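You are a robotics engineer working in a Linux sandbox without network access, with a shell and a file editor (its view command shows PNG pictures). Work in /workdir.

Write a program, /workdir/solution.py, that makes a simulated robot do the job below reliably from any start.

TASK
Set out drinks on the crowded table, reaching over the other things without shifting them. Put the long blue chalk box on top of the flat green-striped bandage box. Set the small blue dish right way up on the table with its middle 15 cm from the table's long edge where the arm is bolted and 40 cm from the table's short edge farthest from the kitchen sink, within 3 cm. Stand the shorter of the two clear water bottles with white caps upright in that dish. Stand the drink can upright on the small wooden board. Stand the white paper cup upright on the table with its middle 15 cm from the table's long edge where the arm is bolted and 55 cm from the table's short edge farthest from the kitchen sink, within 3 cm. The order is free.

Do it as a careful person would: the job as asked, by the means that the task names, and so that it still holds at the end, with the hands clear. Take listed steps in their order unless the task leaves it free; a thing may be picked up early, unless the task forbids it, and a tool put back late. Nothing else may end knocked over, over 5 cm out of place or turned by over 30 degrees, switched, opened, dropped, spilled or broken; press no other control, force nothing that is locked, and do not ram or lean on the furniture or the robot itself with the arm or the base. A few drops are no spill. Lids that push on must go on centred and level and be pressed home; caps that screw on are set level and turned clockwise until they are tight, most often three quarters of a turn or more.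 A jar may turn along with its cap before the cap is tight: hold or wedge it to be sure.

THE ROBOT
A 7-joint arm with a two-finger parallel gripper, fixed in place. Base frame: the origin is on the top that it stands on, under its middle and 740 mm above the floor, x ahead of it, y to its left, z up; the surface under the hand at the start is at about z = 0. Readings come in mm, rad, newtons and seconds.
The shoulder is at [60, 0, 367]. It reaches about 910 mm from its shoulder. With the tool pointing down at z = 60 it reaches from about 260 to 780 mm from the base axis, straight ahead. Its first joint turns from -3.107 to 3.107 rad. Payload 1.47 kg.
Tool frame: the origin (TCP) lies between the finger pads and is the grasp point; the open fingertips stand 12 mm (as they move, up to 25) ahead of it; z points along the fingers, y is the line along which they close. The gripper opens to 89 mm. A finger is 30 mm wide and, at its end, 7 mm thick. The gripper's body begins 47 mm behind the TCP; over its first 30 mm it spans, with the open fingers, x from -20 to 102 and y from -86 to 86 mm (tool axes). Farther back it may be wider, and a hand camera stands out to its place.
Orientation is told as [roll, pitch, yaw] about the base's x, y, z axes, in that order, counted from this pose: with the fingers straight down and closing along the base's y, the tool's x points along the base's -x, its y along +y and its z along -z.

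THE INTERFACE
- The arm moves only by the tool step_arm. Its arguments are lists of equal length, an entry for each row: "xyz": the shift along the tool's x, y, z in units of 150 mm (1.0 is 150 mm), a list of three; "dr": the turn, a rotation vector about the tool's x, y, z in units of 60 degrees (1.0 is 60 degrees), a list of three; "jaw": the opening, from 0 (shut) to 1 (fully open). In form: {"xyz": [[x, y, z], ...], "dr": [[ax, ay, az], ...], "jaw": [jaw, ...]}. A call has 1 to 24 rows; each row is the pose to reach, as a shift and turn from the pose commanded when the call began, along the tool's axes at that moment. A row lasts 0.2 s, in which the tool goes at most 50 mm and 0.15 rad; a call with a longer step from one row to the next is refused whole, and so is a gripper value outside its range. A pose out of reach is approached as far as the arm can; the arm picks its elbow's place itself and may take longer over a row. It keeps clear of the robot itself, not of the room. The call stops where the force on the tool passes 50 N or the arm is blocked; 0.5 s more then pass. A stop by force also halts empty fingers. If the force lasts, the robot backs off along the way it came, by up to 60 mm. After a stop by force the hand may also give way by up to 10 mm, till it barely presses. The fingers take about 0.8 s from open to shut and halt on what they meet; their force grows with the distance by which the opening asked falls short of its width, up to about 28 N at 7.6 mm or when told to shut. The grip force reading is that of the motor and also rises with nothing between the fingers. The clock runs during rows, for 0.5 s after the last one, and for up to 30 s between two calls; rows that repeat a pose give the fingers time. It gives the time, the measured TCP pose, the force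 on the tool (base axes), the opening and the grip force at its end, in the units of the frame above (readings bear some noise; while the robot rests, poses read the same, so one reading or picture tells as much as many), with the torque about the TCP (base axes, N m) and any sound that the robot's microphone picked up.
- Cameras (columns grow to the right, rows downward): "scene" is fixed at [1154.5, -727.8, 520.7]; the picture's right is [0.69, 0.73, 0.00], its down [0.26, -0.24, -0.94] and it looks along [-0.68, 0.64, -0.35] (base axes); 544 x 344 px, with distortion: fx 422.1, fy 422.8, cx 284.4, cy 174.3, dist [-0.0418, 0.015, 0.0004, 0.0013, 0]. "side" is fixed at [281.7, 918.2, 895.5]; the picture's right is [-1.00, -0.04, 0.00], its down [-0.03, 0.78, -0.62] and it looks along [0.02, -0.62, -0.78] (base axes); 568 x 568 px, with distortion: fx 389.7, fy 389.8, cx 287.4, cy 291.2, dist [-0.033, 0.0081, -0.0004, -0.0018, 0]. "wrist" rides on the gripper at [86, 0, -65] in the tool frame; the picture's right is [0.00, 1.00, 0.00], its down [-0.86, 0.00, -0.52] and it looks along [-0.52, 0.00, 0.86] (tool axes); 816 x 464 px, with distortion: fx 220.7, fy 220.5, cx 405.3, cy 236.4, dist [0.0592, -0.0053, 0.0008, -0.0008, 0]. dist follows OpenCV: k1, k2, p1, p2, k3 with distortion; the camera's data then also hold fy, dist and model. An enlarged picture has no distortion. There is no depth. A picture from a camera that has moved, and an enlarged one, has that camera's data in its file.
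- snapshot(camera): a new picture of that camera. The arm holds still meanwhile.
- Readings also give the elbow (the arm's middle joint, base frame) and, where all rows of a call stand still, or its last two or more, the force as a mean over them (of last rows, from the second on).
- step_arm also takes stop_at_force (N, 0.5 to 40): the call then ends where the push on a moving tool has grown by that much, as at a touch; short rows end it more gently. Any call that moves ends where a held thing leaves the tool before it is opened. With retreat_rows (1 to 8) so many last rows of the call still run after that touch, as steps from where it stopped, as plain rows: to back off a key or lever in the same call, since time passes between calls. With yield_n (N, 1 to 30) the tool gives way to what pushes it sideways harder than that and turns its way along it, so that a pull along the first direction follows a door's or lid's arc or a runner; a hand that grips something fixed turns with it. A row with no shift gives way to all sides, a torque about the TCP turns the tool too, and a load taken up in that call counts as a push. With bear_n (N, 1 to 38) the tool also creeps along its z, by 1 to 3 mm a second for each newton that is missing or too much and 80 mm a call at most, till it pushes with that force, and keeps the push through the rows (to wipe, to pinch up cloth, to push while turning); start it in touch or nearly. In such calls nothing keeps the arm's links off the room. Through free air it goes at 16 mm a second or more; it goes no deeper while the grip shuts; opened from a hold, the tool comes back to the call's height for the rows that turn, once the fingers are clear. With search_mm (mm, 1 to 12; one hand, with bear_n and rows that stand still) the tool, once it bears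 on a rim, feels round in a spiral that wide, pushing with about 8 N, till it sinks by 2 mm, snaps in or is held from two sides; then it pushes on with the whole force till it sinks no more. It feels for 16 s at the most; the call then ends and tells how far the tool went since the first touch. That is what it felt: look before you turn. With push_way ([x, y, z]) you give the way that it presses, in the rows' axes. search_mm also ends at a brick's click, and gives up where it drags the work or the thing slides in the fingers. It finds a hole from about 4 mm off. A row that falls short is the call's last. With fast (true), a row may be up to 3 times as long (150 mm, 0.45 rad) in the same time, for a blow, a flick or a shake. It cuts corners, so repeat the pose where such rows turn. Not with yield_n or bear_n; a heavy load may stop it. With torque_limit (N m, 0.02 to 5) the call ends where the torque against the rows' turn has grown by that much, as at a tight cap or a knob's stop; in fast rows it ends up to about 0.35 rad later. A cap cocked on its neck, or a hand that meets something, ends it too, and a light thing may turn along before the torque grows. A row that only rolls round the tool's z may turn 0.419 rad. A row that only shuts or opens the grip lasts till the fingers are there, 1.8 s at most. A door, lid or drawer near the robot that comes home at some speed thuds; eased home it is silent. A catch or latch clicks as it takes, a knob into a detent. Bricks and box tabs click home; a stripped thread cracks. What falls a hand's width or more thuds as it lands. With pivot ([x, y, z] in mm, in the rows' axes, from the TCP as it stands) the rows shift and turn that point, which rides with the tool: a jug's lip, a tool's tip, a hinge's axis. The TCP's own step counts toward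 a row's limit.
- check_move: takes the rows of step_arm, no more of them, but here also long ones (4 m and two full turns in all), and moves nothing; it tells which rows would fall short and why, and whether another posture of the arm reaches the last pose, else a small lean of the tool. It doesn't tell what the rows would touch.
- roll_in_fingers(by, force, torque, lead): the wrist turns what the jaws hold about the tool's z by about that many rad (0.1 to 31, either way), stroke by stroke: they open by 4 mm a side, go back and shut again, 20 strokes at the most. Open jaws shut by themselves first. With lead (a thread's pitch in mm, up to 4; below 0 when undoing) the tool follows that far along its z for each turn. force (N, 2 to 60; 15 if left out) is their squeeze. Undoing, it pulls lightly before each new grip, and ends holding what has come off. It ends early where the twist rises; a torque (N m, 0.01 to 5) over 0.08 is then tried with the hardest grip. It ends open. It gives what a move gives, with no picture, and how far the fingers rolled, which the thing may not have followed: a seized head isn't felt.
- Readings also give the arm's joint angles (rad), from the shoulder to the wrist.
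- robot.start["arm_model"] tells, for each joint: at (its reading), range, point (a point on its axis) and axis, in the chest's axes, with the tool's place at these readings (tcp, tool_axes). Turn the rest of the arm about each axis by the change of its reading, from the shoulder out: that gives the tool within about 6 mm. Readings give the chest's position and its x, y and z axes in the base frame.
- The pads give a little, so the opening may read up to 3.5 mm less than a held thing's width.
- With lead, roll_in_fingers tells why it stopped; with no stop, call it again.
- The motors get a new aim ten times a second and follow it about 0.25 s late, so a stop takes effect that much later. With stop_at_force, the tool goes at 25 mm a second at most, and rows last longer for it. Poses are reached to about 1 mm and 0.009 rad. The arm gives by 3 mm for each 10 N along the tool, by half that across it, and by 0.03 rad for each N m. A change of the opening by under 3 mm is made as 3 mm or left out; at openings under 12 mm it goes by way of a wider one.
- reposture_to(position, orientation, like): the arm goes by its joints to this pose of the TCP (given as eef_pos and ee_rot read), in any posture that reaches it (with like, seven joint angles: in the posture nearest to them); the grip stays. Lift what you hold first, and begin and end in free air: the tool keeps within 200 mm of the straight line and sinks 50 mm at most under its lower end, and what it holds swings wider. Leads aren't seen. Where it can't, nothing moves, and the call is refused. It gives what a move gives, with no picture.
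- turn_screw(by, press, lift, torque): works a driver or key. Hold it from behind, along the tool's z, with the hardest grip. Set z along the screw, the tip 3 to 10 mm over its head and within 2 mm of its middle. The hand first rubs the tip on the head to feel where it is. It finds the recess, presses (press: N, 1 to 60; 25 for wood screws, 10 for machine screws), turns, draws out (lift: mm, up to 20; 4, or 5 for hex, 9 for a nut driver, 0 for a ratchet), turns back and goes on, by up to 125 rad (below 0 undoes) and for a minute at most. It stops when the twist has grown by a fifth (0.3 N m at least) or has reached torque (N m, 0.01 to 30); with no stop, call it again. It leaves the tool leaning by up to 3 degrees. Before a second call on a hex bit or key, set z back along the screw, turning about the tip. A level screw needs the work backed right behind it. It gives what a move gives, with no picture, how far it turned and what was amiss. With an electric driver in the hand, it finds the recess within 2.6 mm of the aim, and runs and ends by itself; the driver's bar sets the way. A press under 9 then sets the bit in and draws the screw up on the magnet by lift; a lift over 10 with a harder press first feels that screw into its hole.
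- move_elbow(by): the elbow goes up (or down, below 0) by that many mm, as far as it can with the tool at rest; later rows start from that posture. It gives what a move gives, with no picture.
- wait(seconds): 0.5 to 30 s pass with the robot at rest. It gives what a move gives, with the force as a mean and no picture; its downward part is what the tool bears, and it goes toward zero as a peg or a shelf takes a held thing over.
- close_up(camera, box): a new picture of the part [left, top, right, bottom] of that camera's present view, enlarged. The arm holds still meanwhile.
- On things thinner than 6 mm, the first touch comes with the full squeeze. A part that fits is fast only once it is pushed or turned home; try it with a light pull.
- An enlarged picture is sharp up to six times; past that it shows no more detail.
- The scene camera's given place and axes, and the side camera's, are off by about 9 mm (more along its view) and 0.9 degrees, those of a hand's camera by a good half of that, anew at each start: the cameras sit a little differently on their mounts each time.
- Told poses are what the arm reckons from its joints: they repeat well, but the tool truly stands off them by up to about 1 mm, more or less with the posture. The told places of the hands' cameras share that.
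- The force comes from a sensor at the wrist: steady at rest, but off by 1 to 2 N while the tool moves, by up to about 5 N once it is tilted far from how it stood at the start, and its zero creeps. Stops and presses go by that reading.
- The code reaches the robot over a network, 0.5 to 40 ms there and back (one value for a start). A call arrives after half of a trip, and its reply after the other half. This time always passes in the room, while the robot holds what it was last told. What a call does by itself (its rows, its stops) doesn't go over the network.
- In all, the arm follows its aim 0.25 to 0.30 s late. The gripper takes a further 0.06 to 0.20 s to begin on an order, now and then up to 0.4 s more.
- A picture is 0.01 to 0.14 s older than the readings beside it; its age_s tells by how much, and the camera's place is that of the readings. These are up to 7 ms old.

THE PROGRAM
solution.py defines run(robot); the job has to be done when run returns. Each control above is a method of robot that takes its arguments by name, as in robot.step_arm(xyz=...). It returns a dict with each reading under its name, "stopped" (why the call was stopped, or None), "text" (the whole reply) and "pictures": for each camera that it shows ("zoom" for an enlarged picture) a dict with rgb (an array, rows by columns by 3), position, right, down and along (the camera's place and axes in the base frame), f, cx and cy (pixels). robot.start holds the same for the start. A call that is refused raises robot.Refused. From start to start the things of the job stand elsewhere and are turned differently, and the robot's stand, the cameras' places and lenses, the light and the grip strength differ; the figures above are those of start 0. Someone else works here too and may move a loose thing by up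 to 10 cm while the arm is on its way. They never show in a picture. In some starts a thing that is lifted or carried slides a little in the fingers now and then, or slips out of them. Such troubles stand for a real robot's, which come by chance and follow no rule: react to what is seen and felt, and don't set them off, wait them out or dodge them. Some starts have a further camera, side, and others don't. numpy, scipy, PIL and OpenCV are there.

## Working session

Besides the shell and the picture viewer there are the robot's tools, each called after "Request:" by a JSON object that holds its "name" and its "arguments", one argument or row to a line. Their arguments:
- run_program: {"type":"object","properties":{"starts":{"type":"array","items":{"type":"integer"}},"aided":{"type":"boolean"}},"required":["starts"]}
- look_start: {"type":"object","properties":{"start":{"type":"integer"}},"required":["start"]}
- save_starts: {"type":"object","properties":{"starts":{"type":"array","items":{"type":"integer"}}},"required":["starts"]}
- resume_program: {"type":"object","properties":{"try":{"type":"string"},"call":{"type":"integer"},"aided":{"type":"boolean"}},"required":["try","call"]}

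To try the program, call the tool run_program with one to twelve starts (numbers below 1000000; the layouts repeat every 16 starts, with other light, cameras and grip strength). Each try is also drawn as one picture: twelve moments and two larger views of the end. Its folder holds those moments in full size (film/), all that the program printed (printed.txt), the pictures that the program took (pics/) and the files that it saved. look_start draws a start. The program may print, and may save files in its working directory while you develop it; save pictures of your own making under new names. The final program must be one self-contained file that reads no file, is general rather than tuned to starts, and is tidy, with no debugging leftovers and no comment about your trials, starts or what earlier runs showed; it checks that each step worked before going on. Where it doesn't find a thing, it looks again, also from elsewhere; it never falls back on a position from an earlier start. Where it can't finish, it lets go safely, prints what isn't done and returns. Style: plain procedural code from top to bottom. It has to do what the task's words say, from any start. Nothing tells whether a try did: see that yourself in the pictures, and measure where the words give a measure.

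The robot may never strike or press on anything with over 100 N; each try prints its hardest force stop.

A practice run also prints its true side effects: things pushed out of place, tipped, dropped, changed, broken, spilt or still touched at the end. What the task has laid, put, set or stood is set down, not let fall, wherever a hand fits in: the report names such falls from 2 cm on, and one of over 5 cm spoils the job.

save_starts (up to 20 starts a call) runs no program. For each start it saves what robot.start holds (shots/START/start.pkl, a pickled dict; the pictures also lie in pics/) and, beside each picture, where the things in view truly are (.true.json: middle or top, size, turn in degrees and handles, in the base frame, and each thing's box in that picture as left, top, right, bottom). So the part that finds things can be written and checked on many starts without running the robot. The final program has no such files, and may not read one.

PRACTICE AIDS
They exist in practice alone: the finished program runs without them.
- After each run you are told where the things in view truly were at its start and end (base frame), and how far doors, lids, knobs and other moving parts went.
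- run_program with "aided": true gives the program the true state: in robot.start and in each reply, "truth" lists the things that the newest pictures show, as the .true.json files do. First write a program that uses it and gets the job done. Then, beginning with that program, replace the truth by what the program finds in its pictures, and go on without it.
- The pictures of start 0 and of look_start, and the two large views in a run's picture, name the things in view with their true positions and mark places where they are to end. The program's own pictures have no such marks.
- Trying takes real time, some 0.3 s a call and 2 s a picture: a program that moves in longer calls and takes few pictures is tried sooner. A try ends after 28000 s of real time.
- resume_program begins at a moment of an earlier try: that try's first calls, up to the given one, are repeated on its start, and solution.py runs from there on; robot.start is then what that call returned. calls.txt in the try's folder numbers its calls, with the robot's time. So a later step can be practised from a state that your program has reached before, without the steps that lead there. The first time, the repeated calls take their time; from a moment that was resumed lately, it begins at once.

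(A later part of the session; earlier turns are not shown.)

Request:
{"name": "run_program", "arguments": {
  "starts": [300,301,307,308,310,311,313,314]
}}

```text
start 300: the program ran to its end; ended at 449 s after 358 calls; force stops 0; side effects: none; picture: runs/023_start300/film.png
truly, at the start (base frame, mm): blue chalk box middle [526.0, 207.0, 43.0], turned 43.0 degrees; bandage box middle [696.0, 390.0, 31.0], turned 33.0 degrees; blue dish middle [584.0, 276.0, 24.0], turned 45.0 degrees; bare table strip top [156.0, 156.0, 0.0], turned 45.0 degrees; small water bottle middle [805.0, 363.0, 63.0], turned -5.0 degrees; drink can middle [334.0, 4.0, 53.0], turned 46.0 degrees; small wooden board middle [544.0, 231.0, 6.0], turned 45.0 degrees; paper cup middle [791.0, -94.0, 80.0], turned 18.0 degrees; low grey mug middle [538.0, 42.0, 32.0], turned 70.0 degrees; green cup middle [632.0, 91.0, 29.0], turned 100.0 degrees; red wooden block middle [644.0, 316.0, 21.0], turned 45.0 degrees; large glasses case lid middle [718.0, 197.0, 45.0], turned to -0.0 degrees (shut 0.0, open 108.0); white mug middle [584.0, -60.0, 42.0], turned -128.0 degrees; large glasses case middle [718.0, 197.0, 14.0], turned -17.0 degrees; toothbrush middle [685.0, -22.0, 69.0], turned 72.0 degrees; green cup middle [477.0, -122.0, 29.0], turned -139.0 degrees
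truly, at the end (base frame, mm): blue chalk box middle [693.0, 391.0, 59.0], turned 33.0 degrees; bandage box middle [696.0, 390.0, 31.0], turned 33.0 degrees; blue dish middle [339.0, 305.0, 13.0], turned 66.0 degrees; bare table strip top [156.0, 156.0, 0.0], turned 45.0 degrees; small water bottle middle [339.0, 307.0, 67.0], turned 17.0 degrees; drink can middle [542.0, 229.0, 64.0], turned 71.0 degrees; small wooden board middle [544.0, 231.0, 6.0], turned 45.0 degrees; paper cup middle [231.0, 198.0, 35.0], turned -135.0 degrees; red wooden block middle [644.0, 316.0, 21.0], turned 45.0 degrees; small water bottle cap middle [339.0, 307.0, 128.0], turned 17.0 degrees; large glasses case lid middle [718.0, 197.0, 45.0], turned to -0.0 degrees (shut 0.0, open 108.0); white memo pad middle [701.0, 382.0, 10.0], turned 37.0 degrees; large glasses case middle [718.0, 197.0, 14.0], turned -17.0 degrees; green cup middle [632.0, 91.0, 29.0], turned 100.0 degrees; water bottle cap middle [885.0, 266.0, 186.0], turned 10.0 degrees; green cup middle [815.0, 268.0, 29.0], turned -72.0 degrees
truly, parts that move: large glasses case lid turns from 0 (shut) to 108 (open) degrees: -0 at the start, -0 to -0 on the way, -0 at the end; flashlight switch slides from 0 (shut) to 7 (open) mm: -0 at the start, -0 to -0 on the way, -0 at the end; red tin lid turns from 0 (shut) to 108 (open) degrees: -0 at the start, -0 to -0 on the way, -0 at the end; thick catalog cover turns from 0 (shut) to 175 (open) degrees: -0 at the start, -0 to -0 on the way, -0 at the end; phone lid turns from 0 (shut) to 155 (open) degrees: -0 at the start, -0 to -0 on the way, -0 at the end
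The chalk box is in its place.
The blue dish is in its place.
The drink can is in its place.
The paper cup is in its place.
The short water bottle is in its place.

start 301: the program ran to its end; ended at 660 s after 528 calls; force stops 0; side effects: none; picture: runs/023_start301/film.png
truly, at the start (base frame, mm): blue chalk box middle [526.0, 207.0, 43.0], turned 43.0 degrees; bandage box middle [696.0, 390.0, 31.0], turned 33.0 degrees; blue dish middle [584.0, 276.0, 24.0], turned 45.0 degrees; bare table strip top [156.0, 156.0, 0.0], turned 45.0 degrees; small water bottle middle [805.0, 363.0, 63.0], turned -5.0 degrees; drink can middle [292.0, -19.0, 53.0], turned -77.0 degrees; small wooden board middle [545.0, 230.0, 6.0], turned 45.0 degrees; paper cup middle [791.0, -94.0, 80.0], turned 18.0 degrees; low grey mug middle [538.0, 41.0, 32.0], turned 70.0 degrees; green cup middle [632.0, 91.0, 29.0], turned 100.0 degrees; white mug middle [584.0, -60.0, 42.0], turned -128.0 degrees; green cup middle [477.0, -122.0, 29.0], turned -139.0 degrees; toothbrush middle [685.0, -22.0, 69.0], turned 72.0 degrees; vitamin bottle cap middle [617.0, -120.0, 71.0], turned 150.0 degrees; marker cap middle [419.0, -182.0, 72.0], turned -24.0 degrees; red tin lid middle [675.0, -40.0, 52.0], turned to -0.0 degrees (shut 0.0, open 108.0)
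truly, at the end (base frame, mm): blue chalk box middle [695.0, 388.0, 59.0], turned 33.0 degrees; bandage box middle [696.0, 390.0, 31.0], turned 33.0 degrees; blue dish middle [341.0, 303.0, 13.0], turned 64.0 degrees; bare table strip top [156.0, 156.0, 0.0], turned 45.0 degrees; small water bottle middle [342.0, 302.0, 67.0], turned 16.0 degrees; drink can middle [545.0, 228.0, 64.0], turned 70.0 degrees; small wooden board middle [545.0, 230.0, 6.0], turned 45.0 degrees; paper cup middle [234.0, 195.0, 35.0], turned -78.0 degrees; red wooden block middle [644.0, 316.0, 21.0], turned 45.0 degrees; small water bottle cap middle [342.0, 302.0, 128.0], turned 16.0 degrees; large glasses case lid middle [718.0, 197.0, 45.0], turned to -0.0 degrees (shut 0.0, open 108.0); white memo pad middle [702.0, 382.0, 10.0], turned 37.0 degrees; large glasses case middle [718.0, 197.0, 14.0], turned -17.0 degrees; green cup middle [632.0, 91.0, 29.0], turned 100.0 degrees; water bottle cap middle [885.0, 266.0, 186.0], turned 10.0 degrees; green cup middle [815.0, 268.0, 29.0], turned -72.0 degrees
truly, parts that move: red tin lid turns from 0 (shut) to 108 (open) degrees: -0 at the start, -0 to -0 on the way, -0 at the end; flashlight switch slides from 0 (shut) to 7 (open) mm: -0 at the start, -0 to -0 on the way, -0 at the end; thick catalog cover turns from 0 (shut) to 175 (open) degrees: -0 at the start, -0 to -0 on the way, -0 at the end; large glasses case lid turns from 0 (shut) to 108 (open) degrees: -0 at the start, -0 to -0 on the way, -0 at the end; phone lid turns from 0 (shut) to 155 (open) degrees: -0 at the start, -0 to -0 on the way, -0 at the end
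The chalk box is in its place.
The blue dish is in its place.
The drink can is in its place.
The paper cup is in its place.
The short water bottle is in its place.

start 307: the program ran to its end; ended at 418 s after 331 calls; force stops 0; side effects: none; picture: runs/023_start307/film.png
truly, at the start (base frame, mm): blue chalk box middle [491.0, 172.0, 43.0], turned 43.0 degrees; bandage box middle [661.0, 355.0, 31.0], turned 33.0 degrees; blue dish middle [549.0, 240.0, 24.0], turned 45.0 degrees; bare table strip top [120.0, 120.0, 0.0], turned 45.0 degrees; small water bottle middle [769.0, 328.0, 63.0], turned -5.0 degrees; drink can middle [338.0, 126.0, 53.0], turned -17.0 degrees; small wooden board middle [509.0, 195.0, 6.0], turned 45.0 degrees; paper cup middle [756.0, -130.0, 80.0], turned 18.0 degrees; low grey mug middle [503.0, 6.0, 32.0], turned 70.0 degrees; green cup middle [596.0, 55.0, 29.0], turned 100.0 degrees; white mug middle [549.0, -95.0, 42.0], turned -128.0 degrees; toothbrush middle [649.0, -57.0, 69.0], turned 72.0 degrees; red tin lid middle [640.0, -75.0, 52.0], turned to -0.0 degrees (shut 0.0, open 108.0); vitamin bottle cap middle [582.0, -155.0, 71.0], turned 150.0 degrees; green cup middle [441.0, -157.0, 29.0], turned -139.0 degrees; large glasses case lid middle [682.0, 162.0, 45.0], turned to -0.0 degrees (shut 0.0, open 108.0)
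truly, at the end (base frame, mm): blue chalk box middle [659.0, 354.0, 59.0], turned 33.0 degrees; bandage box middle [661.0, 355.0, 31.0], turned 33.0 degrees; blue dish middle [306.0, 267.0, 13.0], turned -112.0 degrees; small water bottle middle [305.0, 267.0, 67.0], turned 33.0 degrees; drink can middle [509.0, 194.0, 64.0], turned -21.0 degrees; small wooden board middle [509.0, 195.0, 6.0], turned 45.0 degrees; paper cup middle [209.0, 162.0, 35.0], turned -79.0 degrees; red wooden block middle [609.0, 281.0, 21.0], turned 45.0 degrees; small water bottle cap middle [305.0, 267.0, 128.0], turned 33.0 degrees; large glasses case lid middle [682.0, 162.0, 45.0], turned to -0.0 degrees (shut 0.0, open 108.0); white memo pad middle [666.0, 346.0, 10.0], turned 37.0 degrees; large glasses case middle [682.0, 162.0, 14.0], turned -17.0 degrees; green cup middle [596.0, 55.0, 29.0], turned 100.0 degrees; water bottle cap middle [850.0, 230.0, 186.0], turned 10.0 degrees; green cup middle [779.0, 232.0, 29.0], turned -72.0 degrees; low grey mug middle [503.0, 6.0, 32.0], turned 70.0 degrees
truly, parts that move: red tin lid turns from 0 (shut) to 108 (open) degrees: -0 at the start, -0 to -0 on the way, -0 at the end; large glasses case lid turns from 0 (shut) to 108 (open) degrees: -0 at the start, -0 to -0 on the way, -0 at the end; flashlight switch slides from 0 (shut) to 7 (open) mm: -0 at the start, -0 to -0 on the way, -0 at the end; thick catalog cover turns from 0 (shut) to 175 (open) degrees: -0 at the start, -0 to -0 on the way, -0 at the end; phone lid turns from 0 (shut) to 155 (open) degrees: -0 at the start, -0 to -0 on the way, -0 at the end
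The chalk box is in its place.
The blue dish is in its place.
The drink can is in its place.
The paper cup is in its place.
The short water bottle is in its place.

start 308: the program ran to its end; ended at 409 s after 332 calls; force stops 0; side effects: none; picture: runs/023_start308/film.png
truly, at the start (base frame, mm): blue chalk box middle [491.0, 172.0, 43.0], turned 43.0 degrees; bandage box middle [661.0, 355.0, 31.0], turned 33.0 degrees; blue dish middle [549.0, 240.0, 24.0], turned 45.0 degrees; bare table strip top [120.0, 120.0, 0.0], turned 45.0 degrees; small water bottle middle [769.0, 328.0, 63.0], turned -5.0 degrees; drink can middle [276.0, 54.0, 53.0], turned -162.0 degrees; small wooden board middle [509.0, 195.0, 6.0], turned 45.0 degrees; paper cup middle [756.0, -130.0, 80.0], turned 18.0 degrees; low grey mug middle [503.0, 6.0, 32.0], turned 70.0 degrees; white mug middle [549.0, -95.0, 42.0], turned -128.0 degrees; green cup middle [596.0, 55.0, 29.0], turned 100.0 degrees; toothbrush middle [649.0, -57.0, 69.0], turned 72.0 degrees; vitamin bottle cap middle [582.0, -155.0, 71.0], turned 150.0 degrees; red tin lid middle [640.0, -75.0, 52.0], turned to -0.0 degrees (shut 0.0, open 108.0); green cup middle [441.0, -157.0, 29.0], turned -139.0 degrees; vitamin bottle middle [582.0, -155.0, 37.0], turned 150.0 degrees
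truly, at the end (base frame, mm): blue chalk box middle [658.0, 354.0, 59.0], turned 33.0 degrees; bandage box middle [661.0, 355.0, 31.0], turned 33.0 degrees; blue dish middle [303.0, 269.0, 13.0], turned -112.0 degrees; bare table strip top [120.0, 120.0, 0.0], turned 45.0 degrees; small water bottle middle [304.0, 270.0, 67.0], turned 33.0 degrees; drink can middle [509.0, 195.0, 64.0], turned -152.0 degrees; small wooden board middle [509.0, 195.0, 6.0], turned 45.0 degrees; paper cup middle [214.0, 161.0, 35.0], turned -79.0 degrees; small water bottle cap middle [304.0, 270.0, 128.0], turned 33.0 degrees; red wooden block middle [609.0, 281.0, 21.0], turned 45.0 degrees; large glasses case lid middle [682.0, 162.0, 45.0], turned to -0.0 degrees (shut 0.0, open 108.0); white memo pad middle [666.0, 346.0, 10.0], turned 37.0 degrees; large glasses case middle [682.0, 162.0, 14.0], turned -17.0 degrees; green cup middle [596.0, 55.0, 29.0], turned 100.0 degrees; water bottle cap middle [850.0, 230.0, 186.0], turned 10.0 degrees; green cup middle [779.0, 232.0, 29.0], turned -72.0 degrees
truly, parts that move: red tin lid turns from 0 (shut) to 108 (open) degrees: -0 at the start, -0 to -0 on the way, -0 at the end; flashlight switch slides from 0 (shut) to 7 (open) mm: -0 at the start, -0 to -0 on the way, -0 at the end; thick catalog cover turns from 0 (shut) to 175 (open) degrees: -0 at the start, -0 to -0 on the way, -0 at the end; large glasses case lid turns from 0 (shut) to 108 (open) degrees: -0 at the start, -0 to -0 on the way, -0 at the end; phone lid turns from 0 (shut) to 155 (open) degrees: -0 at the start, -0 to -0 on the way, -0 at the end
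The chalk box is in its place.
The blue dish is in its place.
The drink can is in its place.
The paper cup is in its place.
The short water bottle is in its place.

start 310: the program ran to its end; ended at 580 s after 448 calls; force stops 0; side effects: drink can tipped; drink can on the floor; picture: runs/023_start310/film.png
truly, at the start (base frame, mm): blue chalk box middle [526.0, 207.0, 43.0], turned 43.0 degrees; bandage box middle [696.0, 390.0, 31.0], turned 33.0 degrees; blue dish middle [584.0, 276.0, 24.0], turned 45.0 degrees; bare table strip top [156.0, 156.0, 0.0], turned 45.0 degrees; small water bottle middle [805.0, 363.0, 63.0], turned -5.0 degrees; drink can middle [309.0, -9.0, 53.0], turned 56.0 degrees; small wooden board middle [545.0, 230.0, 6.0], turned 45.0 degrees; paper cup middle [791.0, -94.0, 80.0], turned 18.0 degrees
truly, at the end (base frame, mm): blue chalk box middle [694.0, 389.0, 59.0], turned 33.0 degrees; bandage box middle [696.0, 390.0, 31.0], turned 33.0 degrees; blue dish middle [340.0, 305.0, 13.0], turned 66.0 degrees; bare table strip top [156.0, 156.0, 0.0], turned 45.0 degrees; small water bottle middle [340.0, 305.0, 67.0], turned 17.0 degrees; drink can middle [-318.0, 508.0, -713.0], turned 23.0 degrees; small wooden board middle [545.0, 230.0, 6.0], turned 45.0 degrees; paper cup middle [232.0, 197.0, 35.0], turned -133.0 degrees; red wooden block middle [644.0, 316.0, 21.0], turned 45.0 degrees; small water bottle cap middle [341.0, 305.0, 128.0], turned 17.0 degrees; large glasses case lid middle [718.0, 197.0, 45.0], turned to -0.0 degrees (shut 0.0, open 108.0); white memo pad middle [702.0, 382.0, 10.0], turned 37.0 degrees; large glasses case middle [718.0, 197.0, 14.0], turned -17.0 degrees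; green cup middle [632.0, 91.0, 29.0], turned 100.0 degrees; water bottle cap middle [885.0, 266.0, 186.0], turned 10.0 degrees; green cup middle [815.0, 268.0, 29.0], turned -72.0 degrees
truly, parts that move: flashlight switch slides from 0 (shut) to 7 (open) mm: -0 at the start, -0 to -0 on the way, -0 at the end; red tin lid turns from 0 (shut) to 108 (open) degrees: -0 at the start, -0 to -0 on the way, -0 at the end; thick catalog cover turns from 0 (shut) to 175 (open) degrees: -0 at the start, -0 to -0 on the way, -0 at the end; large glasses case lid turns from 0 (shut) to 108 (open) degrees: -0 at the start, -0 to -0 on the way, -0 at the end; phone lid turns from 0 (shut) to 155 (open) degrees: -0 at the start, -0 to -0 on the way, -0 at the end
The chalk box is in its place.
The blue dish is in its place.
Not done: the drink can is not in its place.
The paper cup is in its place.
The short water bottle is in its place.

start 311: the program ran to its end; ended at 466 s after 385 calls; force stops 0; side effects: none; picture: runs/023_start311/film.png
truly, at the start (base frame, mm): blue chalk box middle [519.0, -226.0, 43.0], turned -2.0 degrees; bandage box middle [768.0, -216.0, 31.0], turned -12.0 degrees; blue dish middle [608.0, -218.0, 24.0], turned 0.0 degrees; bare table strip top [220.0, 0.0, 0.0], turned 0.0 degrees; small water bottle middle [826.0, -312.0, 63.0], turned -50.0 degrees; drink can middle [273.0, -130.0, 53.0], turned -9.0 degrees; small wooden board middle [548.0, -222.0, 6.0], turned 0.0 degrees; paper cup middle [493.0, -626.0, 80.0], turned -27.0 degrees
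truly, at the end (base frame, mm): blue chalk box middle [767.0, -213.0, 59.0], turned -12.0 degrees; bandage box middle [768.0, -216.0, 31.0], turned -12.0 degrees; blue dish middle [457.0, -26.0, 13.0], turned 19.0 degrees; bare table strip top [220.0, 0.0, 0.0], turned 0.0 degrees; small water bottle middle [457.0, -27.0, 67.0], turned -31.0 degrees; drink can middle [550.0, -222.0, 64.0], turned -2.0 degrees; small wooden board middle [548.0, -222.0, 6.0], turned 0.0 degrees; paper cup middle [306.0, -26.0, 35.0], turned -123.0 degrees; small water bottle cap middle [457.0, -27.0, 128.0], turned -31.0 degrees; red wooden block middle [679.0, -232.0, 21.0], turned 0.0 degrees; large glasses case lid middle [647.0, -368.0, 45.0], turned to -0.0 degrees (shut 0.0, open 108.0); white memo pad middle [766.0, -226.0, 10.0], turned -8.0 degrees; large glasses case middle [647.0, -368.0, 14.0], turned -62.0 degrees; green cup middle [511.0, -382.0, 29.0], turned 55.0 degrees; water bottle cap middle [814.0, -438.0, 186.0], turned -35.0 degrees; green cup middle [766.0, -387.0, 29.0], turned -117.0 degrees
truly, parts that move: flashlight switch slides from 0 (shut) to 7 (open) mm: -0 at the start, -0 to -0 on the way, -0 at the end; red tin lid turns from 0 (shut) to 108 (open) degrees: -0 at the start, -0 to -0 on the way, -0 at the end; thick catalog cover turns from 0 (shut) to 175 (open) degrees: -0 at the start, -0 to -0 on the way, -0 at the end; large glasses case lid turns from 0 (shut) to 108 (open) degrees: -0 at the start, -0 to -0 on the way, -0 at the end; phone lid turns from 0 (shut) to 155 (open) degrees: -0 at the start, -0 to -0 on the way, -0 at the end; green book cover turns from 0 (shut) to 175 (open) degrees: -0 at the start, -0 to -0 on the way, -0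 at the end
The chalk box is in its place.
The blue dish is in its place.
The drink can is in its place.
The paper cup is in its place.
The short water bottle is in its place.

start 313: the program ran to its end; ended at 432 s after 347 calls; force stops 0; side effects: none; picture: runs/023_start313/film.png
truly, at the start (base frame, mm): blue chalk box middle [226.0, 469.0, 43.0], turned 88.0 degrees; bandage box middle [216.0, 718.0, 31.0], turned 78.0 degrees; blue dish middle [218.0, 558.0, 24.0], turned 90.0 degrees; bare table strip top [0.0, 170.0, 0.0], turned 90.0 degrees; small water bottle middle [312.0, 776.0, 63.0], turned 40.0 degrees; drink can middle [242.0, 181.0, 53.0], turned 23.0 degrees; small wooden board middle [222.0, 498.0, 6.0], turned 90.0 degrees; paper cup middle [626.0, 443.0, 80.0], turned 63.0 degrees; low grey mug middle [351.0, 360.0, 32.0], turned 115.0 degrees; red wooden block middle [232.0, 629.0, 21.0], turned 90.0 degrees; green cup middle [382.0, 461.0, 29.0], turned 145.0 degrees
truly, at the end (base frame, mm): blue chalk box middle [215.0, 716.0, 59.0], turned 78.0 degrees; bandage box middle [216.0, 718.0, 31.0], turned 78.0 degrees; blue dish middle [26.0, 406.0, 13.0], turned 112.0 degrees; bare table strip top [0.0, 170.0, 0.0], turned 90.0 degrees; small water bottle middle [25.0, 407.0, 67.0], turned 63.0 degrees; drink can middle [223.0, 498.0, 64.0], turned 49.0 degrees; small wooden board middle [222.0, 498.0, 6.0], turned 90.0 degrees; paper cup middle [26.0, 273.0, 35.0], turned -28.0 degrees; red wooden block middle [232.0, 629.0, 21.0], turned 90.0 degrees; small water bottle cap middle [25.0, 407.0, 128.0], turned 63.0 degrees; large glasses case lid middle [368.0, 597.0, 45.0], turned to -0.0 degrees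 (shut 0.0, open 108.0); white memo pad middle [226.0, 716.0, 10.0], turned 82.0 degrees; large glasses case middle [368.0, 597.0, 14.0], turned 28.0 degrees; green cup middle [382.0, 461.0, 29.0], turned 145.0 degrees; water bottle cap middle [438.0, 764.0, 186.0], turned 55.0 degrees; green cup middle [386.0, 716.0, 29.0], turned -27.0 degrees
truly, parts that move: flashlight switch slides from 0 (shut) to 7 (open) mm: -0 at the start, -0 to -0 on the way, -0 at the end; small glasses case lid turns from 0 (shut) to 108 (open) degrees: -0 at the start, -0 to -0 on the way, -0 at the end; red tin lid turns from 0 (shut) to 108 (open) degrees: -0 at the start, -0 to -0 on the way, -0 at the end; thick catalog cover turns from 0 (shut) to 175 (open) degrees: -0 at the start, -0 to -0 on the way, -0 at the end; large glasses case lid turns from 0 (shut) to 108 (open) degrees: -0 at the start, -0 to -0 on the way, -0 at the end; phone lid turns from 0 (shut) to 155 (open) degrees: -0 at the start, -0 to -0 on the way, -0 at the end
The chalk box is in its place.
The blue dish is in its place.
The drink can is in its place.
The paper cup is in its place.
The short water bottle is in its place.

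start 314: the program ran to its end; ended at 447 s after 351 calls; force stops 0; side effects: none; picture: runs/023_start314/film.png
truly, at the start (base frame, mm): blue chalk box middle [469.0, -226.0, 43.0], turned -2.0 degrees; bandage box middle [718.0, -216.0, 31.0], turned -12.0 degrees; blue dish middle [558.0, -218.0, 24.0], turned 0.0 degrees; bare table strip top [170.0, 0.0, 0.0], turned 0.0 degrees; small water bottle middle [776.0, -312.0, 63.0], turned -50.0 degrees; drink can middle [159.0, -160.0, 53.0], turned 68.0 degrees; small wooden board middle [498.0, -222.0, 6.0], turned 0.0 degrees; paper cup middle [443.0, -626.0, 80.0], turned -27.0 degrees; red wooden block middle [629.0, -232.0, 21.0], turned 0.0 degrees; large glasses case lid middle [597.0, -368.0, 45.0], turned to -0.0 degrees (shut 0.0, open 108.0); green cup middle [461.0, -382.0, 29.0], turned 55.0 degrees; large glasses case middle [597.0, -368.0, 14.0], turned -62.0 degrees; low grey mug middle [360.0, -351.0, 32.0], turned 25.0 degrees; small water bottle cap middle [776.0, -312.0, 124.0], turned -50.0 degrees; white memo pad middle [716.0, -226.0, 10.0], turned -8.0 degrees; water bottle cap middle [764.0, -438.0, 186.0], turned -35.0 degrees
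truly, at the end (base frame, mm): blue chalk box middle [717.0, -215.0, 59.0], turned 168.0 degrees; bandage box middle [718.0, -216.0, 31.0], turned -12.0 degrees; blue dish middle [404.0, -26.0, 13.0], turned -161.0 degrees; bare table strip top [170.0, 0.0, 0.0], turned 0.0 degrees; small water bottle middle [406.0, -26.0, 67.0], turned -31.0 degrees; drink can middle [498.0, -222.0, 64.0], turned 99.0 degrees; small wooden board middle [498.0, -222.0, 6.0], turned 0.0 degrees; paper cup middle [255.0, -27.0, 35.0], turned -110.0 degrees; small water bottle cap middle [406.0, -26.0, 128.0], turned -31.0 degrees; red wooden block middle [629.0, -232.0, 21.0], turned 0.0 degrees; white memo pad middle [716.0, -226.0, 10.0], turned -8.0 degrees; large glasses case lid middle [597.0, -368.0, 45.0], turned to -0.0 degrees (shut 0.0, open 108.0); large glasses case middle [597.0, -368.0, 14.0], turned -62.0 degrees; green cup middle [461.0, -382.0, 29.0], turned 55.0 degrees; water bottle cap middle [764.0, -438.0, 186.0], turned -35.0 degrees; green cup middle [716.0, -387.0, 29.0], turned -117.0 degrees
truly, parts that move: large glasses case lid turns from 0 (shut) to 108 (open) degrees: -0 at the start, -0 to -0 on the way, -0 at the end; flashlight switch slides from 0 (shut) to 7 (open) mm: -0 at the start, -0 to -0 on the way, -0 at the end; red tin lid turns from 0 (shut) to 108 (open) degrees: -0 at the start, -0 to -0 on the way, -0 at the end; thick catalog cover turns from 0 (shut) to 175 (open) degrees: -0 at the start, -0 to -0 on the way, -0 at the end; phone lid turns from 0 (shut) to 155 (open) degrees: -0 at the start, -0 to -0 on the way, -0 at the end
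The chalk box is in its place.
The blue dish is in its place.
The drink can is in its place.
The paper cup is in its place.
The short water bottle is in its place.
```

```bash
cd /workdir; ls; ls runs | tail -20; ls runs/023_start310 runs/023_start310/film; wc -l runs/023_start310/calls.txt; cat runs/023_start310/printed.txt | head -30
```

```text
bench
cand1.py
dev
pics
runs
shots
solution.py
src
src_bak_0320
start0
tmp
017_start214
017_start215
018_start215
019_start215
020_start215
021_start220
021_start222
021_start225
021_start231
021_start233
021_start237
022_start237
023_start300
023_start301
023_start307
023_start308
023_start310
023_start311
023_start313
023_start314
runs/023_start310:
calls.txt
film
film.png
pics
printed.txt
solution.py

runs/023_start310/film:
00_0s.png
01_26s.png
02_71s.png
03_95s.png
04_119s.png
05_151s.png
06_190s.png
07_238s.png
08_309s.png
09_385s.png
10_477s.png
11_580s.png
448 runs/023_start310/calls.txt
The chalk box is in its place.
The blue dish is in its place.
Not done: the drink can is not in its place.
The paper cup is in its place.
The short water bottle is in its place.
```

View /workdir/runs/023_start310/film.png

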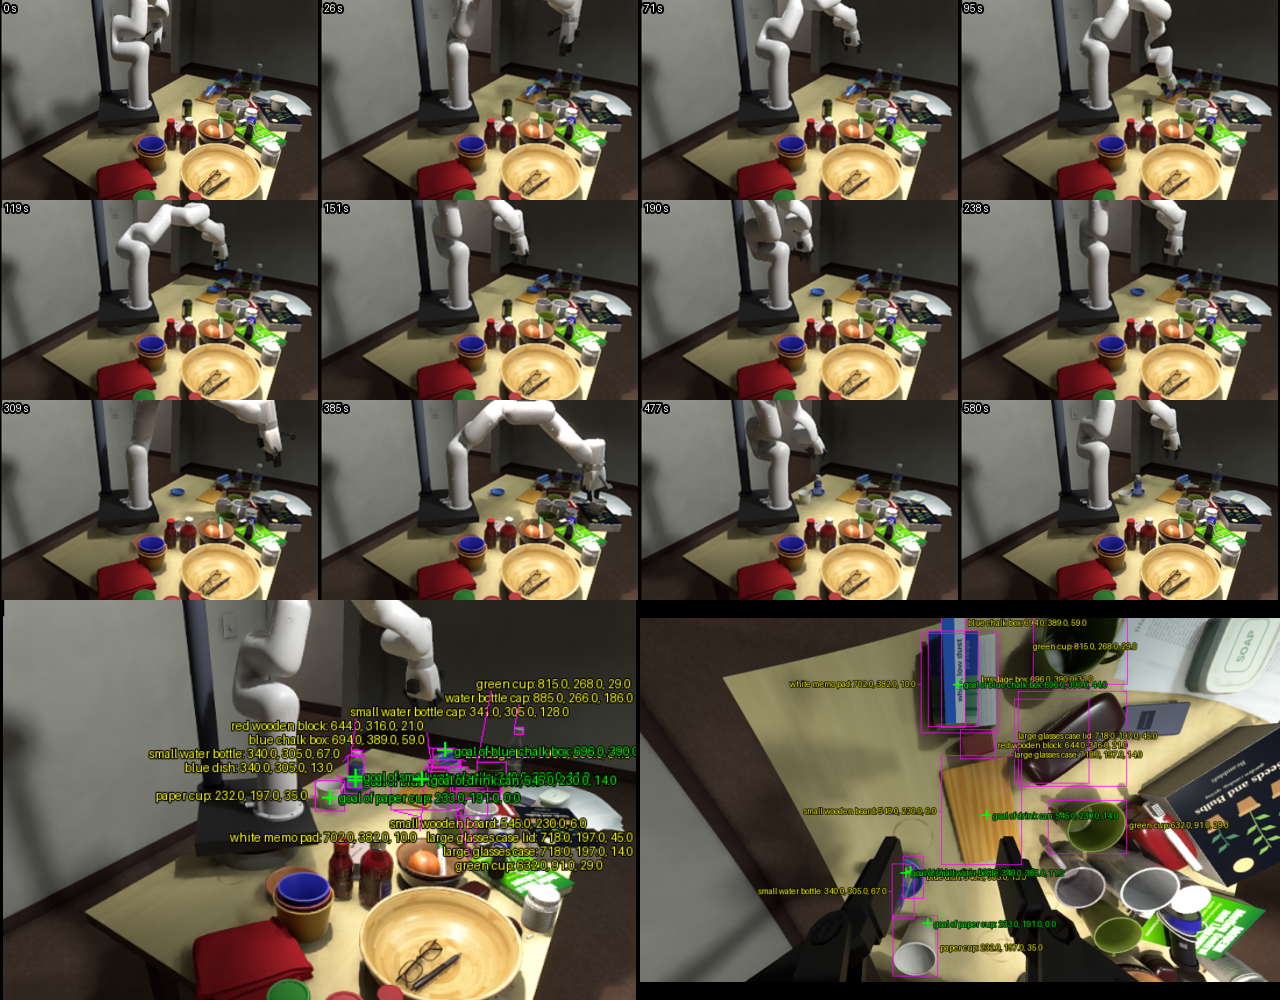

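```bash
cd /workdir; awk '{print}' runs/023_start310/calls.txt | sed -n 100,175p | cut -c1-200; ls runs/023_start310/pics | grep png | tr '\n' ' '
```

```text
100 145.9 s reposture_to
101 147.0 s wait
102 147.0 s close_up
103 149.0 s reposture_to
104 150.0 s wait
105 150.0 s close_up
106 151.3 s reposture_to
107 152.3 s wait
108 152.3 s close_up
109 156.4 s reposture_to
110 158.6 s step_arm
111 160.9 s step_arm
112 162.0 s wait
113 162.0 s close_up
114 164.0 s step_arm
115 165.1 s wait
116 165.1 s close_up
117 166.5 s step_arm
118 169.4 s step_arm
119 170.4 s reposture_to
120 171.4 s reposture_to
121 172.4 s reposture_to
122 173.2 s step_arm
123 174.2 s wait
124 178.2 s step_arm
125 179.2 s wait
126 180.6 s step_arm
127 182.2 s step_arm
128 184.3 s step_arm
129 186.9 s reposture_to
130 187.9 s wait
131 187.9 s close_up
132 189.2 s reposture_to
133 190.2 s wait
134 190.2 s close_up
135 191.6 s reposture_to
136 192.6 s wait
137 192.6 s close_up
138 194.6 s reposture_to
139 195.8 s reposture_to
140 196.9 s wait
141 196.9 s close_up
142 198.7 s reposture_to
143 199.8 s wait
144 199.8 s close_up
145 201.8 s reposture_to
146 202.8 s wait
147 202.9 s close_up
148 205.2 s reposture_to
149 206.2 s wait
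150 206.3 s close_up
151 207.7 s reposture_to
152 208.7 s wait
153 208.7 s close_up
154 210.2 s reposture_to
155 211.2 s wait
156 211.2 s close_up
157 213.9 s reposture_to
158 215.5 s step_arm
159 217.9 s step_arm
160 218.9 s wait
161 218.9 s close_up
162 222.2 s step_arm
163 223.2 s wait
164 223.3 s close_up
165 225.5 s step_arm
166 227.3 s step_arm
167 229.1 s reposture_to
168 230.7 s reposture_to
169 231.5 s step_arm
170 232.6 s reposture_to
171 234.4 s step_arm
172 236.2 s step_arm
173 237.7 s step_arm
174 239.1 s reposture_to
175 240.1 s wait
000_scene.png 000_side.png 000_wrist.png 003_zoom.png 007_zoom.png 010_zoom.png 014_zoom.png 017_zoom.png 021_zoom.png 024_zoom.png 028_zoom.png 032_zoom.png 035_zoom.png 039_zoom.png 042_zoom.png 047_zoom.png 051_zoom.png 054_zoom.png 058_zoom.png 061_zoom.png 065_zoom.png 071_zoom.png 075_zoom.png 084_zoom.png 089_zoom.png 093_zoom.png 098_zoom.png 111_zoom.png 114_zoom.png 118_zoom.png 121_zoom.png 124_zoom.png 128_zoom.png 134_zoom.png 137_zoom.png 154_zoom.png 158_zoom.png 161_zoom.png 165_zoom.png 168_zoom.png 172_zoom.png 175_zoom.png 178_zoom.png 181_zoom.png 187_zoom.png 190_zoom.png 204_zoom.png 207_zoom.png 210_zoom.png 214_zoom.png 217_zoom.png 220_zoom.png 223_zoom.png 226_zoom.png 230_zoom.png 233_zoom.png 236_zoom.png 239_zoom.png 243_zoom.png 246_zoom.png 249_zoom.png 252_zoom.png 255_zoom.png 258_zoom.png 262_zoom.png 265_zoom.png 268_zoom.png 271_zoom.png 274_zoom.png 278_zoom.png 282_zoom.png 286_zoom.png 289_zoom.png 294_zoom.png 301_zoom.png 304_zoom.png 307_zoom.png 310_zoom.png 313_zoom.png 316_zoom.png 322_zoom.png 325_zoom.png 344_zoom.png 347_zoom.png 350_zoom.png 353_zoom.png 356_zoom.png 360_zoom.png 365_zoom.png 368_zoom.png 371_zoom.png 376_zoom.png 379_zoom.png 389_zoom.png 400_zoom.png 403_zoom.png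 406_zoom.png 409_zoom.png 412_zoom.png 415_zoom.png 418_zoom.png 421_zoom.png 424_zoom.png 428_zoom.png 431_zoom.png 434_zoom.png 437_zoom.png 440_zoom.png 443_zoom.png 446_zoom.png 449_zoom.png 453_zoom.png 456_zoom.png 459_zoom.png 462_zoom.png 465_zoom.png 468_zoom.png 472_zoom.png 476_zoom.png 479_zoom.png 482_zoom.png 485_zoom.png 488_zoom.png 491_zoom.png 
```

```bash
cd /workdir; cat src/g_move.py
```

```text
# ---------------------------------------------------------------- moving the arm

def measured_pose(reading):
    return pose(reading["eef_pos"], Rotation.from_euler("xyz", reading["ee_rot"]).as_matrix() @ DOWN)


def arrived(job, reading, target):
    """Note the outcome of a move, and tell whether it went all the way."""
    job.reading = reading
    there = not reading["stopped"] and distance(measured_pose(reading), target) < 5
    job.tool = target if there else measured_pose(reading)
    return there


def follow(job, poses, **options):
    for first in range(0, len(poses), 24):
        part = poses[first:first + 24]
        rows = inv(job.tool) @ part
        reading = job.robot.step_arm(xyz=(rows[:, :3, 3] / 150).tolist(),
                                     dr=(Rotation.from_matrix(rows[:, :3, :3]).as_rotvec(degrees=True) / 60).tolist(),
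                                     jaw=[job.opening / 89] * len(part), **options)
        if not arrived(job, reading, part[-1]):
            return False
    return True


def straight(start, end, step):
    count = int(max(distance(start, end) / step, angle(start, end) / 4)) + 1
    return [between(start, end, k / count) for k in range(1, count + 1)]


def go_straight(job, target, step=20.0, **options):
    return follow(job, straight(job.tool, target, step), **options)


def set_jaws(job, opening):
    job.opening = opening
    follow(job, [job.tool] * 2)


def go_by_joints(job, terms):
    """Go to a pose in the arm's plane, elbow up; tell whether the hand got there, or None if there is no way."""
    target = arm_pose(*terms)
    orientation = Rotation.from_matrix(target[:3, :3] @ DOWN).as_euler("xyz")
    try:
        reading = job.robot.reposture_to(position=target[:3, 3].tolist(), orientation=orientation.tolist(),
                                         like=np.array(posture(*terms)).tolist())
    except job.robot.Refused:
        return None
    return arrived(job, reading, target)


def swing(job, terms):
    """Go to a pose in the arm's plane, in legs short enough not to sag; a twisted arm rises to unwind."""
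    start, terms = arm_terms(job.tool)[0], np.array(terms, float)
    count = int(np.abs((terms - start) / [220, 60, 300, 45, 200]).max()) + 1
    for leg in np.linspace(start, terms, count + 1)[1:]:
        there = go_by_joints(job, leg)
        twisted = np.abs(job.reading["joint angles"][2:5:2]).max() > 0.8
        while (there is None and twisted and job.tool[2, 3] < TRAVEL_HEIGHT
               and go_straight(job, shifted(job.tool, 45 * UP), 10)):
            there = go_by_joints(job, [*leg[:2], job.tool[2, 3], *leg[3:]]) and go_straight(job, arm_pose(*leg), 10)
        if there is None:
            rows = [arm_pose(*row) for row in np.linspace(arm_terms(job.tool)[0], leg, 48)]
            there = go_straight(job, rows[0]) and follow(job, rows)
        if not there:
            return False
    return True


def rise(job):
    if job.tool[2, 3] < TRAVEL_HEIGHT - 10:
        go_straight(job, shifted(job.tool, (TRAVEL_HEIGHT - job.tool[2, 3]) * UP), 25)


def way_out(tool):
    """The steepest way for open fingers to leave what is between them."""
    way = UP - tool[2, 1] * tool[:3, 1]
    return way / norm(way)


def let_go(job, opening):
    set_jaws(job, opening)
    go_straight(job, shifted(job.tool, 45 * way_out(job.tool)), 10)
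    rise(job)


# ---------------------------------------------------------------- looking

WIDE = [82, 0, 734, 367]
# Radius, bearing from the table's length, height, pitch and roll; the varied turns show the camera's mount.
SURVEY = [(340, -5, 330, 15, 40), (300, -50, 330, 5, 0), (420, -78, 340, 25, -60), (620, -58, 340, 20, 0),
          (560, -42, 340, 0, 130), (750, -30, 320, 33, 0), (730, -12, 320, 30, -30), (600, -8, 330, 20, 70),
          (450, -28, 340, 35, 0)]


def take_picture(job, box):
    job.reading = job.robot.wait(seconds=0.5)
    shot = job.robot.close_up(camera="wrist", box=box)["pictures"]["zoom"]
    axes = Rotation.from_matrix(np.c_[shot["right"], shot["down"], shot["along"]]).as_matrix()
    rgb = np.asarray(shot["rgb"], np.uint8)
    return SimpleNamespace(rgb=rgb, told_eye=pose(shot["position"], axes), focal=np.float32(shot["f"]),
                           middle=np.float32([shot["cx"], shot["cy"]]), tool=measured_pose(job.reading),
                           opening=job.reading["gripper_width"], clear=np.pad(np.ones_like(rgb[3:-3, 3:-3, 0]), 3))


def look_at(job, place, half_width):
    """A view of a place from where the hand is."""
    lens = job.robot.start["pictures"]["wrist"]
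    eye = pose(lens["position"], np.c_[lens["right"], lens["down"], lens["along"]])
    local = to_frame(job.tool @ inv(measured_pose(job.robot.start)) @ eye, place)
    size, scale = np.array(np.shape(lens["rgb"])[1::-1]), lens["f"] / max(local[2], 40)
    half = size * min(half_width * scale / size[1], 0.5)
    middle = np.clip(local[:2] * scale + [lens["cx"], lens["cy"]], half, size - half)
    box = np.r_[middle - half, middle + half].astype(int).tolist()
    return developed(take_picture(job, box), job.mount, job.table_colour)


def look_round(job, place):
    """Three views of a place, from different sides."""
    radius, bearing = polar(place)
    views = []
    rise(job)
    for outward, sideways in ((-50, -80), (-50, 80), (-160 if radius > 330 else 110, 0)):
        out = np.clip(radius + outward, 260, 740)
        pitch = np.interp(out, (260, 360, 650, 740), (0, 15, 15, 24))
        swing(job, (out, bearing + np.degrees(sideways / (out + 60)), TRAVEL_HEIGHT, pitch, 0))
        views.append(look_at(job, place, 150))
    return views


def survey(job):
    """Plain pictures of the whole part of the table that the job is in."""
    pictures = []
    rise(job)
    for terms in SURVEY:
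        swing(job, np.add(terms, (0, yaw_of(job.table[:3, 0]), 0, 0, 0)))
        pictures.append(take_picture(job, WIDE))
    return pictures


def uncovered(job, name, views):
    """The views without the parts where other known things stand on this one and hide it."""
    covers = {DISH: [CHALK, BOTTLE], BANDAGES: [CHALK], BOARD: [CHALK, DISH, CAN]}.get(name, [])
    return [hiding(view, [body(other, job.things[other]) for other in covers if other in job.things])
            for view in views]


def is_lookalike(job, name, score, at):
    """Whether a fit is to another known thing, or to one that looked like this while the thing was elsewhere."""
    if any(distance(at, other) < 18 for other in job.things.values()):
        return True
    if name not in job.first_poses or distance(at, job.first_poses[name]) < 45:
        return False
    before = fit(name, at, best_views(job.first_views, at[:3, 3], 5), 2 * SLIDE, [2, 2, 1, 1, 1])[0]
    return before > 0.7 * score


def sightings(job, name, views, middle, reach):
    """Scores and poses of what may be the thing within reach of a place, the best first."""
    def on_table(places):
        return np.all(np.abs(to_frame(job.table, places)[:, :2] + [520, 390]) < [560, 420], axis=1)

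    for score, at in search(name, uncovered(job, name, views), middle, reach, name in job.upset, on_table):
        if score > 0.7 * SHAPES[name].least_score and not is_lookalike(job, name, score, at):
            yield score, at


def find(job, name, views, middle, reach, expected=False):
    """Note a thing's pose and tell whether it is there; at a place where it is expected, a poorer fit will do.

    A thing that isn't seen standing is searched for in all attitudes from then on.
    """
    for score, at in sightings(job, name, views, middle, reach):
        if score > SHAPES[name].least_score or (expected and norm(at[:3, 3] - middle) < 12):
            job.things[name] = shifted(at, max(-foot(name, at), 0) * UP)
            return True
    if name in job.upset:
        return False
    job.upset.add(name)
    return find(job, name, views, middle, reach, expected)


def whole_table(job):
    return to_base(job.table, (-450, -390, 0)), 620


def look_for(job, name, place, expected):
    """Measure a thing's pose from close by, if it is near a place; tell whether it is."""
    for _ in range(3):
        job.things.pop(name, None)
        if not find(job, name, look_round(job, place), place, 140, expected):
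            return False
        if norm(job.things[name][:3, 3] - place) < 60:
            break
        place = job.things[name][:3, 3]
    return True


def locate(job, name):
    """Measure a thing's pose, searching the whole table if it isn't where it was; tell whether it was found."""
    if name in job.things and look_for(job, name, job.things[name][:3, 3], True):
        return True
    views = [developed(picture, job.mount, job.table_colour) for picture in survey(job)]
    return any(look_for(job, name, at[:3, 3], False) for _, at in sightings(job, name, views, *whole_table(job)))


def still_there(job, name):
    """Whether a picture from where the hand is shows a thing in its known place rather than another nearby.

    A place is doubted only once: where the thing is found in it again, it had not moved.
    """
    at, ticks = job.things[name], np.arange(-108, 109, 6)
    shifts = np.array(sorted(lattice(ticks, ticks, [0]).reshape(-1, 3), key=norm))
    scores = match(name, nudged(at, shifts @ SLIDE), uncovered(job, name, [look_at(job, at[:3, 3], 130)]), 4)
    seen = scores.max() > 0.1 and norm(shifts[scores.argmax()]) < 10
    if seen or any(distance(at, place) < 6 for place in job.doubted):
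        return True
    job.doubted.append(at)
    return False


def take_stock(job):
    """Find the table, the camera's mount, the things and the clutter; tell whether the table was found."""
    pictures = []
    for bearings in ((-15, 30, 75), (120, 50, -60), (-105, -40, 5)):
        for bearing in sorted(bearings, reverse=bool(polar(job.tool[:3, 3])[1] > 30)):
            swing(job, (420, bearing, 420, 31, 0))
            pictures.append(take_picture(job, [0, 0, 816, 464]))
        job.table_colour = find_table_colour(pictures)
        job.table = find_table([developed(picture, job.mount, job.table_colour) for picture in pictures])
        if job.table is not None:
            break
    else:
        return False
    pictures += survey(job)
    job.mount = find_mount([developed(picture, job.mount, job.table_colour) for picture in pictures])
    views = [developed(picture, job.mount, job.table_colour) for picture in pictures]
    table = find_table(views)
    job.table = job.table if table is None else table
    for name in SHAPES:
        find(job, name, views, *whole_table(job))
    job.first_views, job.first_poses = views, dict(job.things)
    job.clutter = clutter_heights(job, views)
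    return True
```

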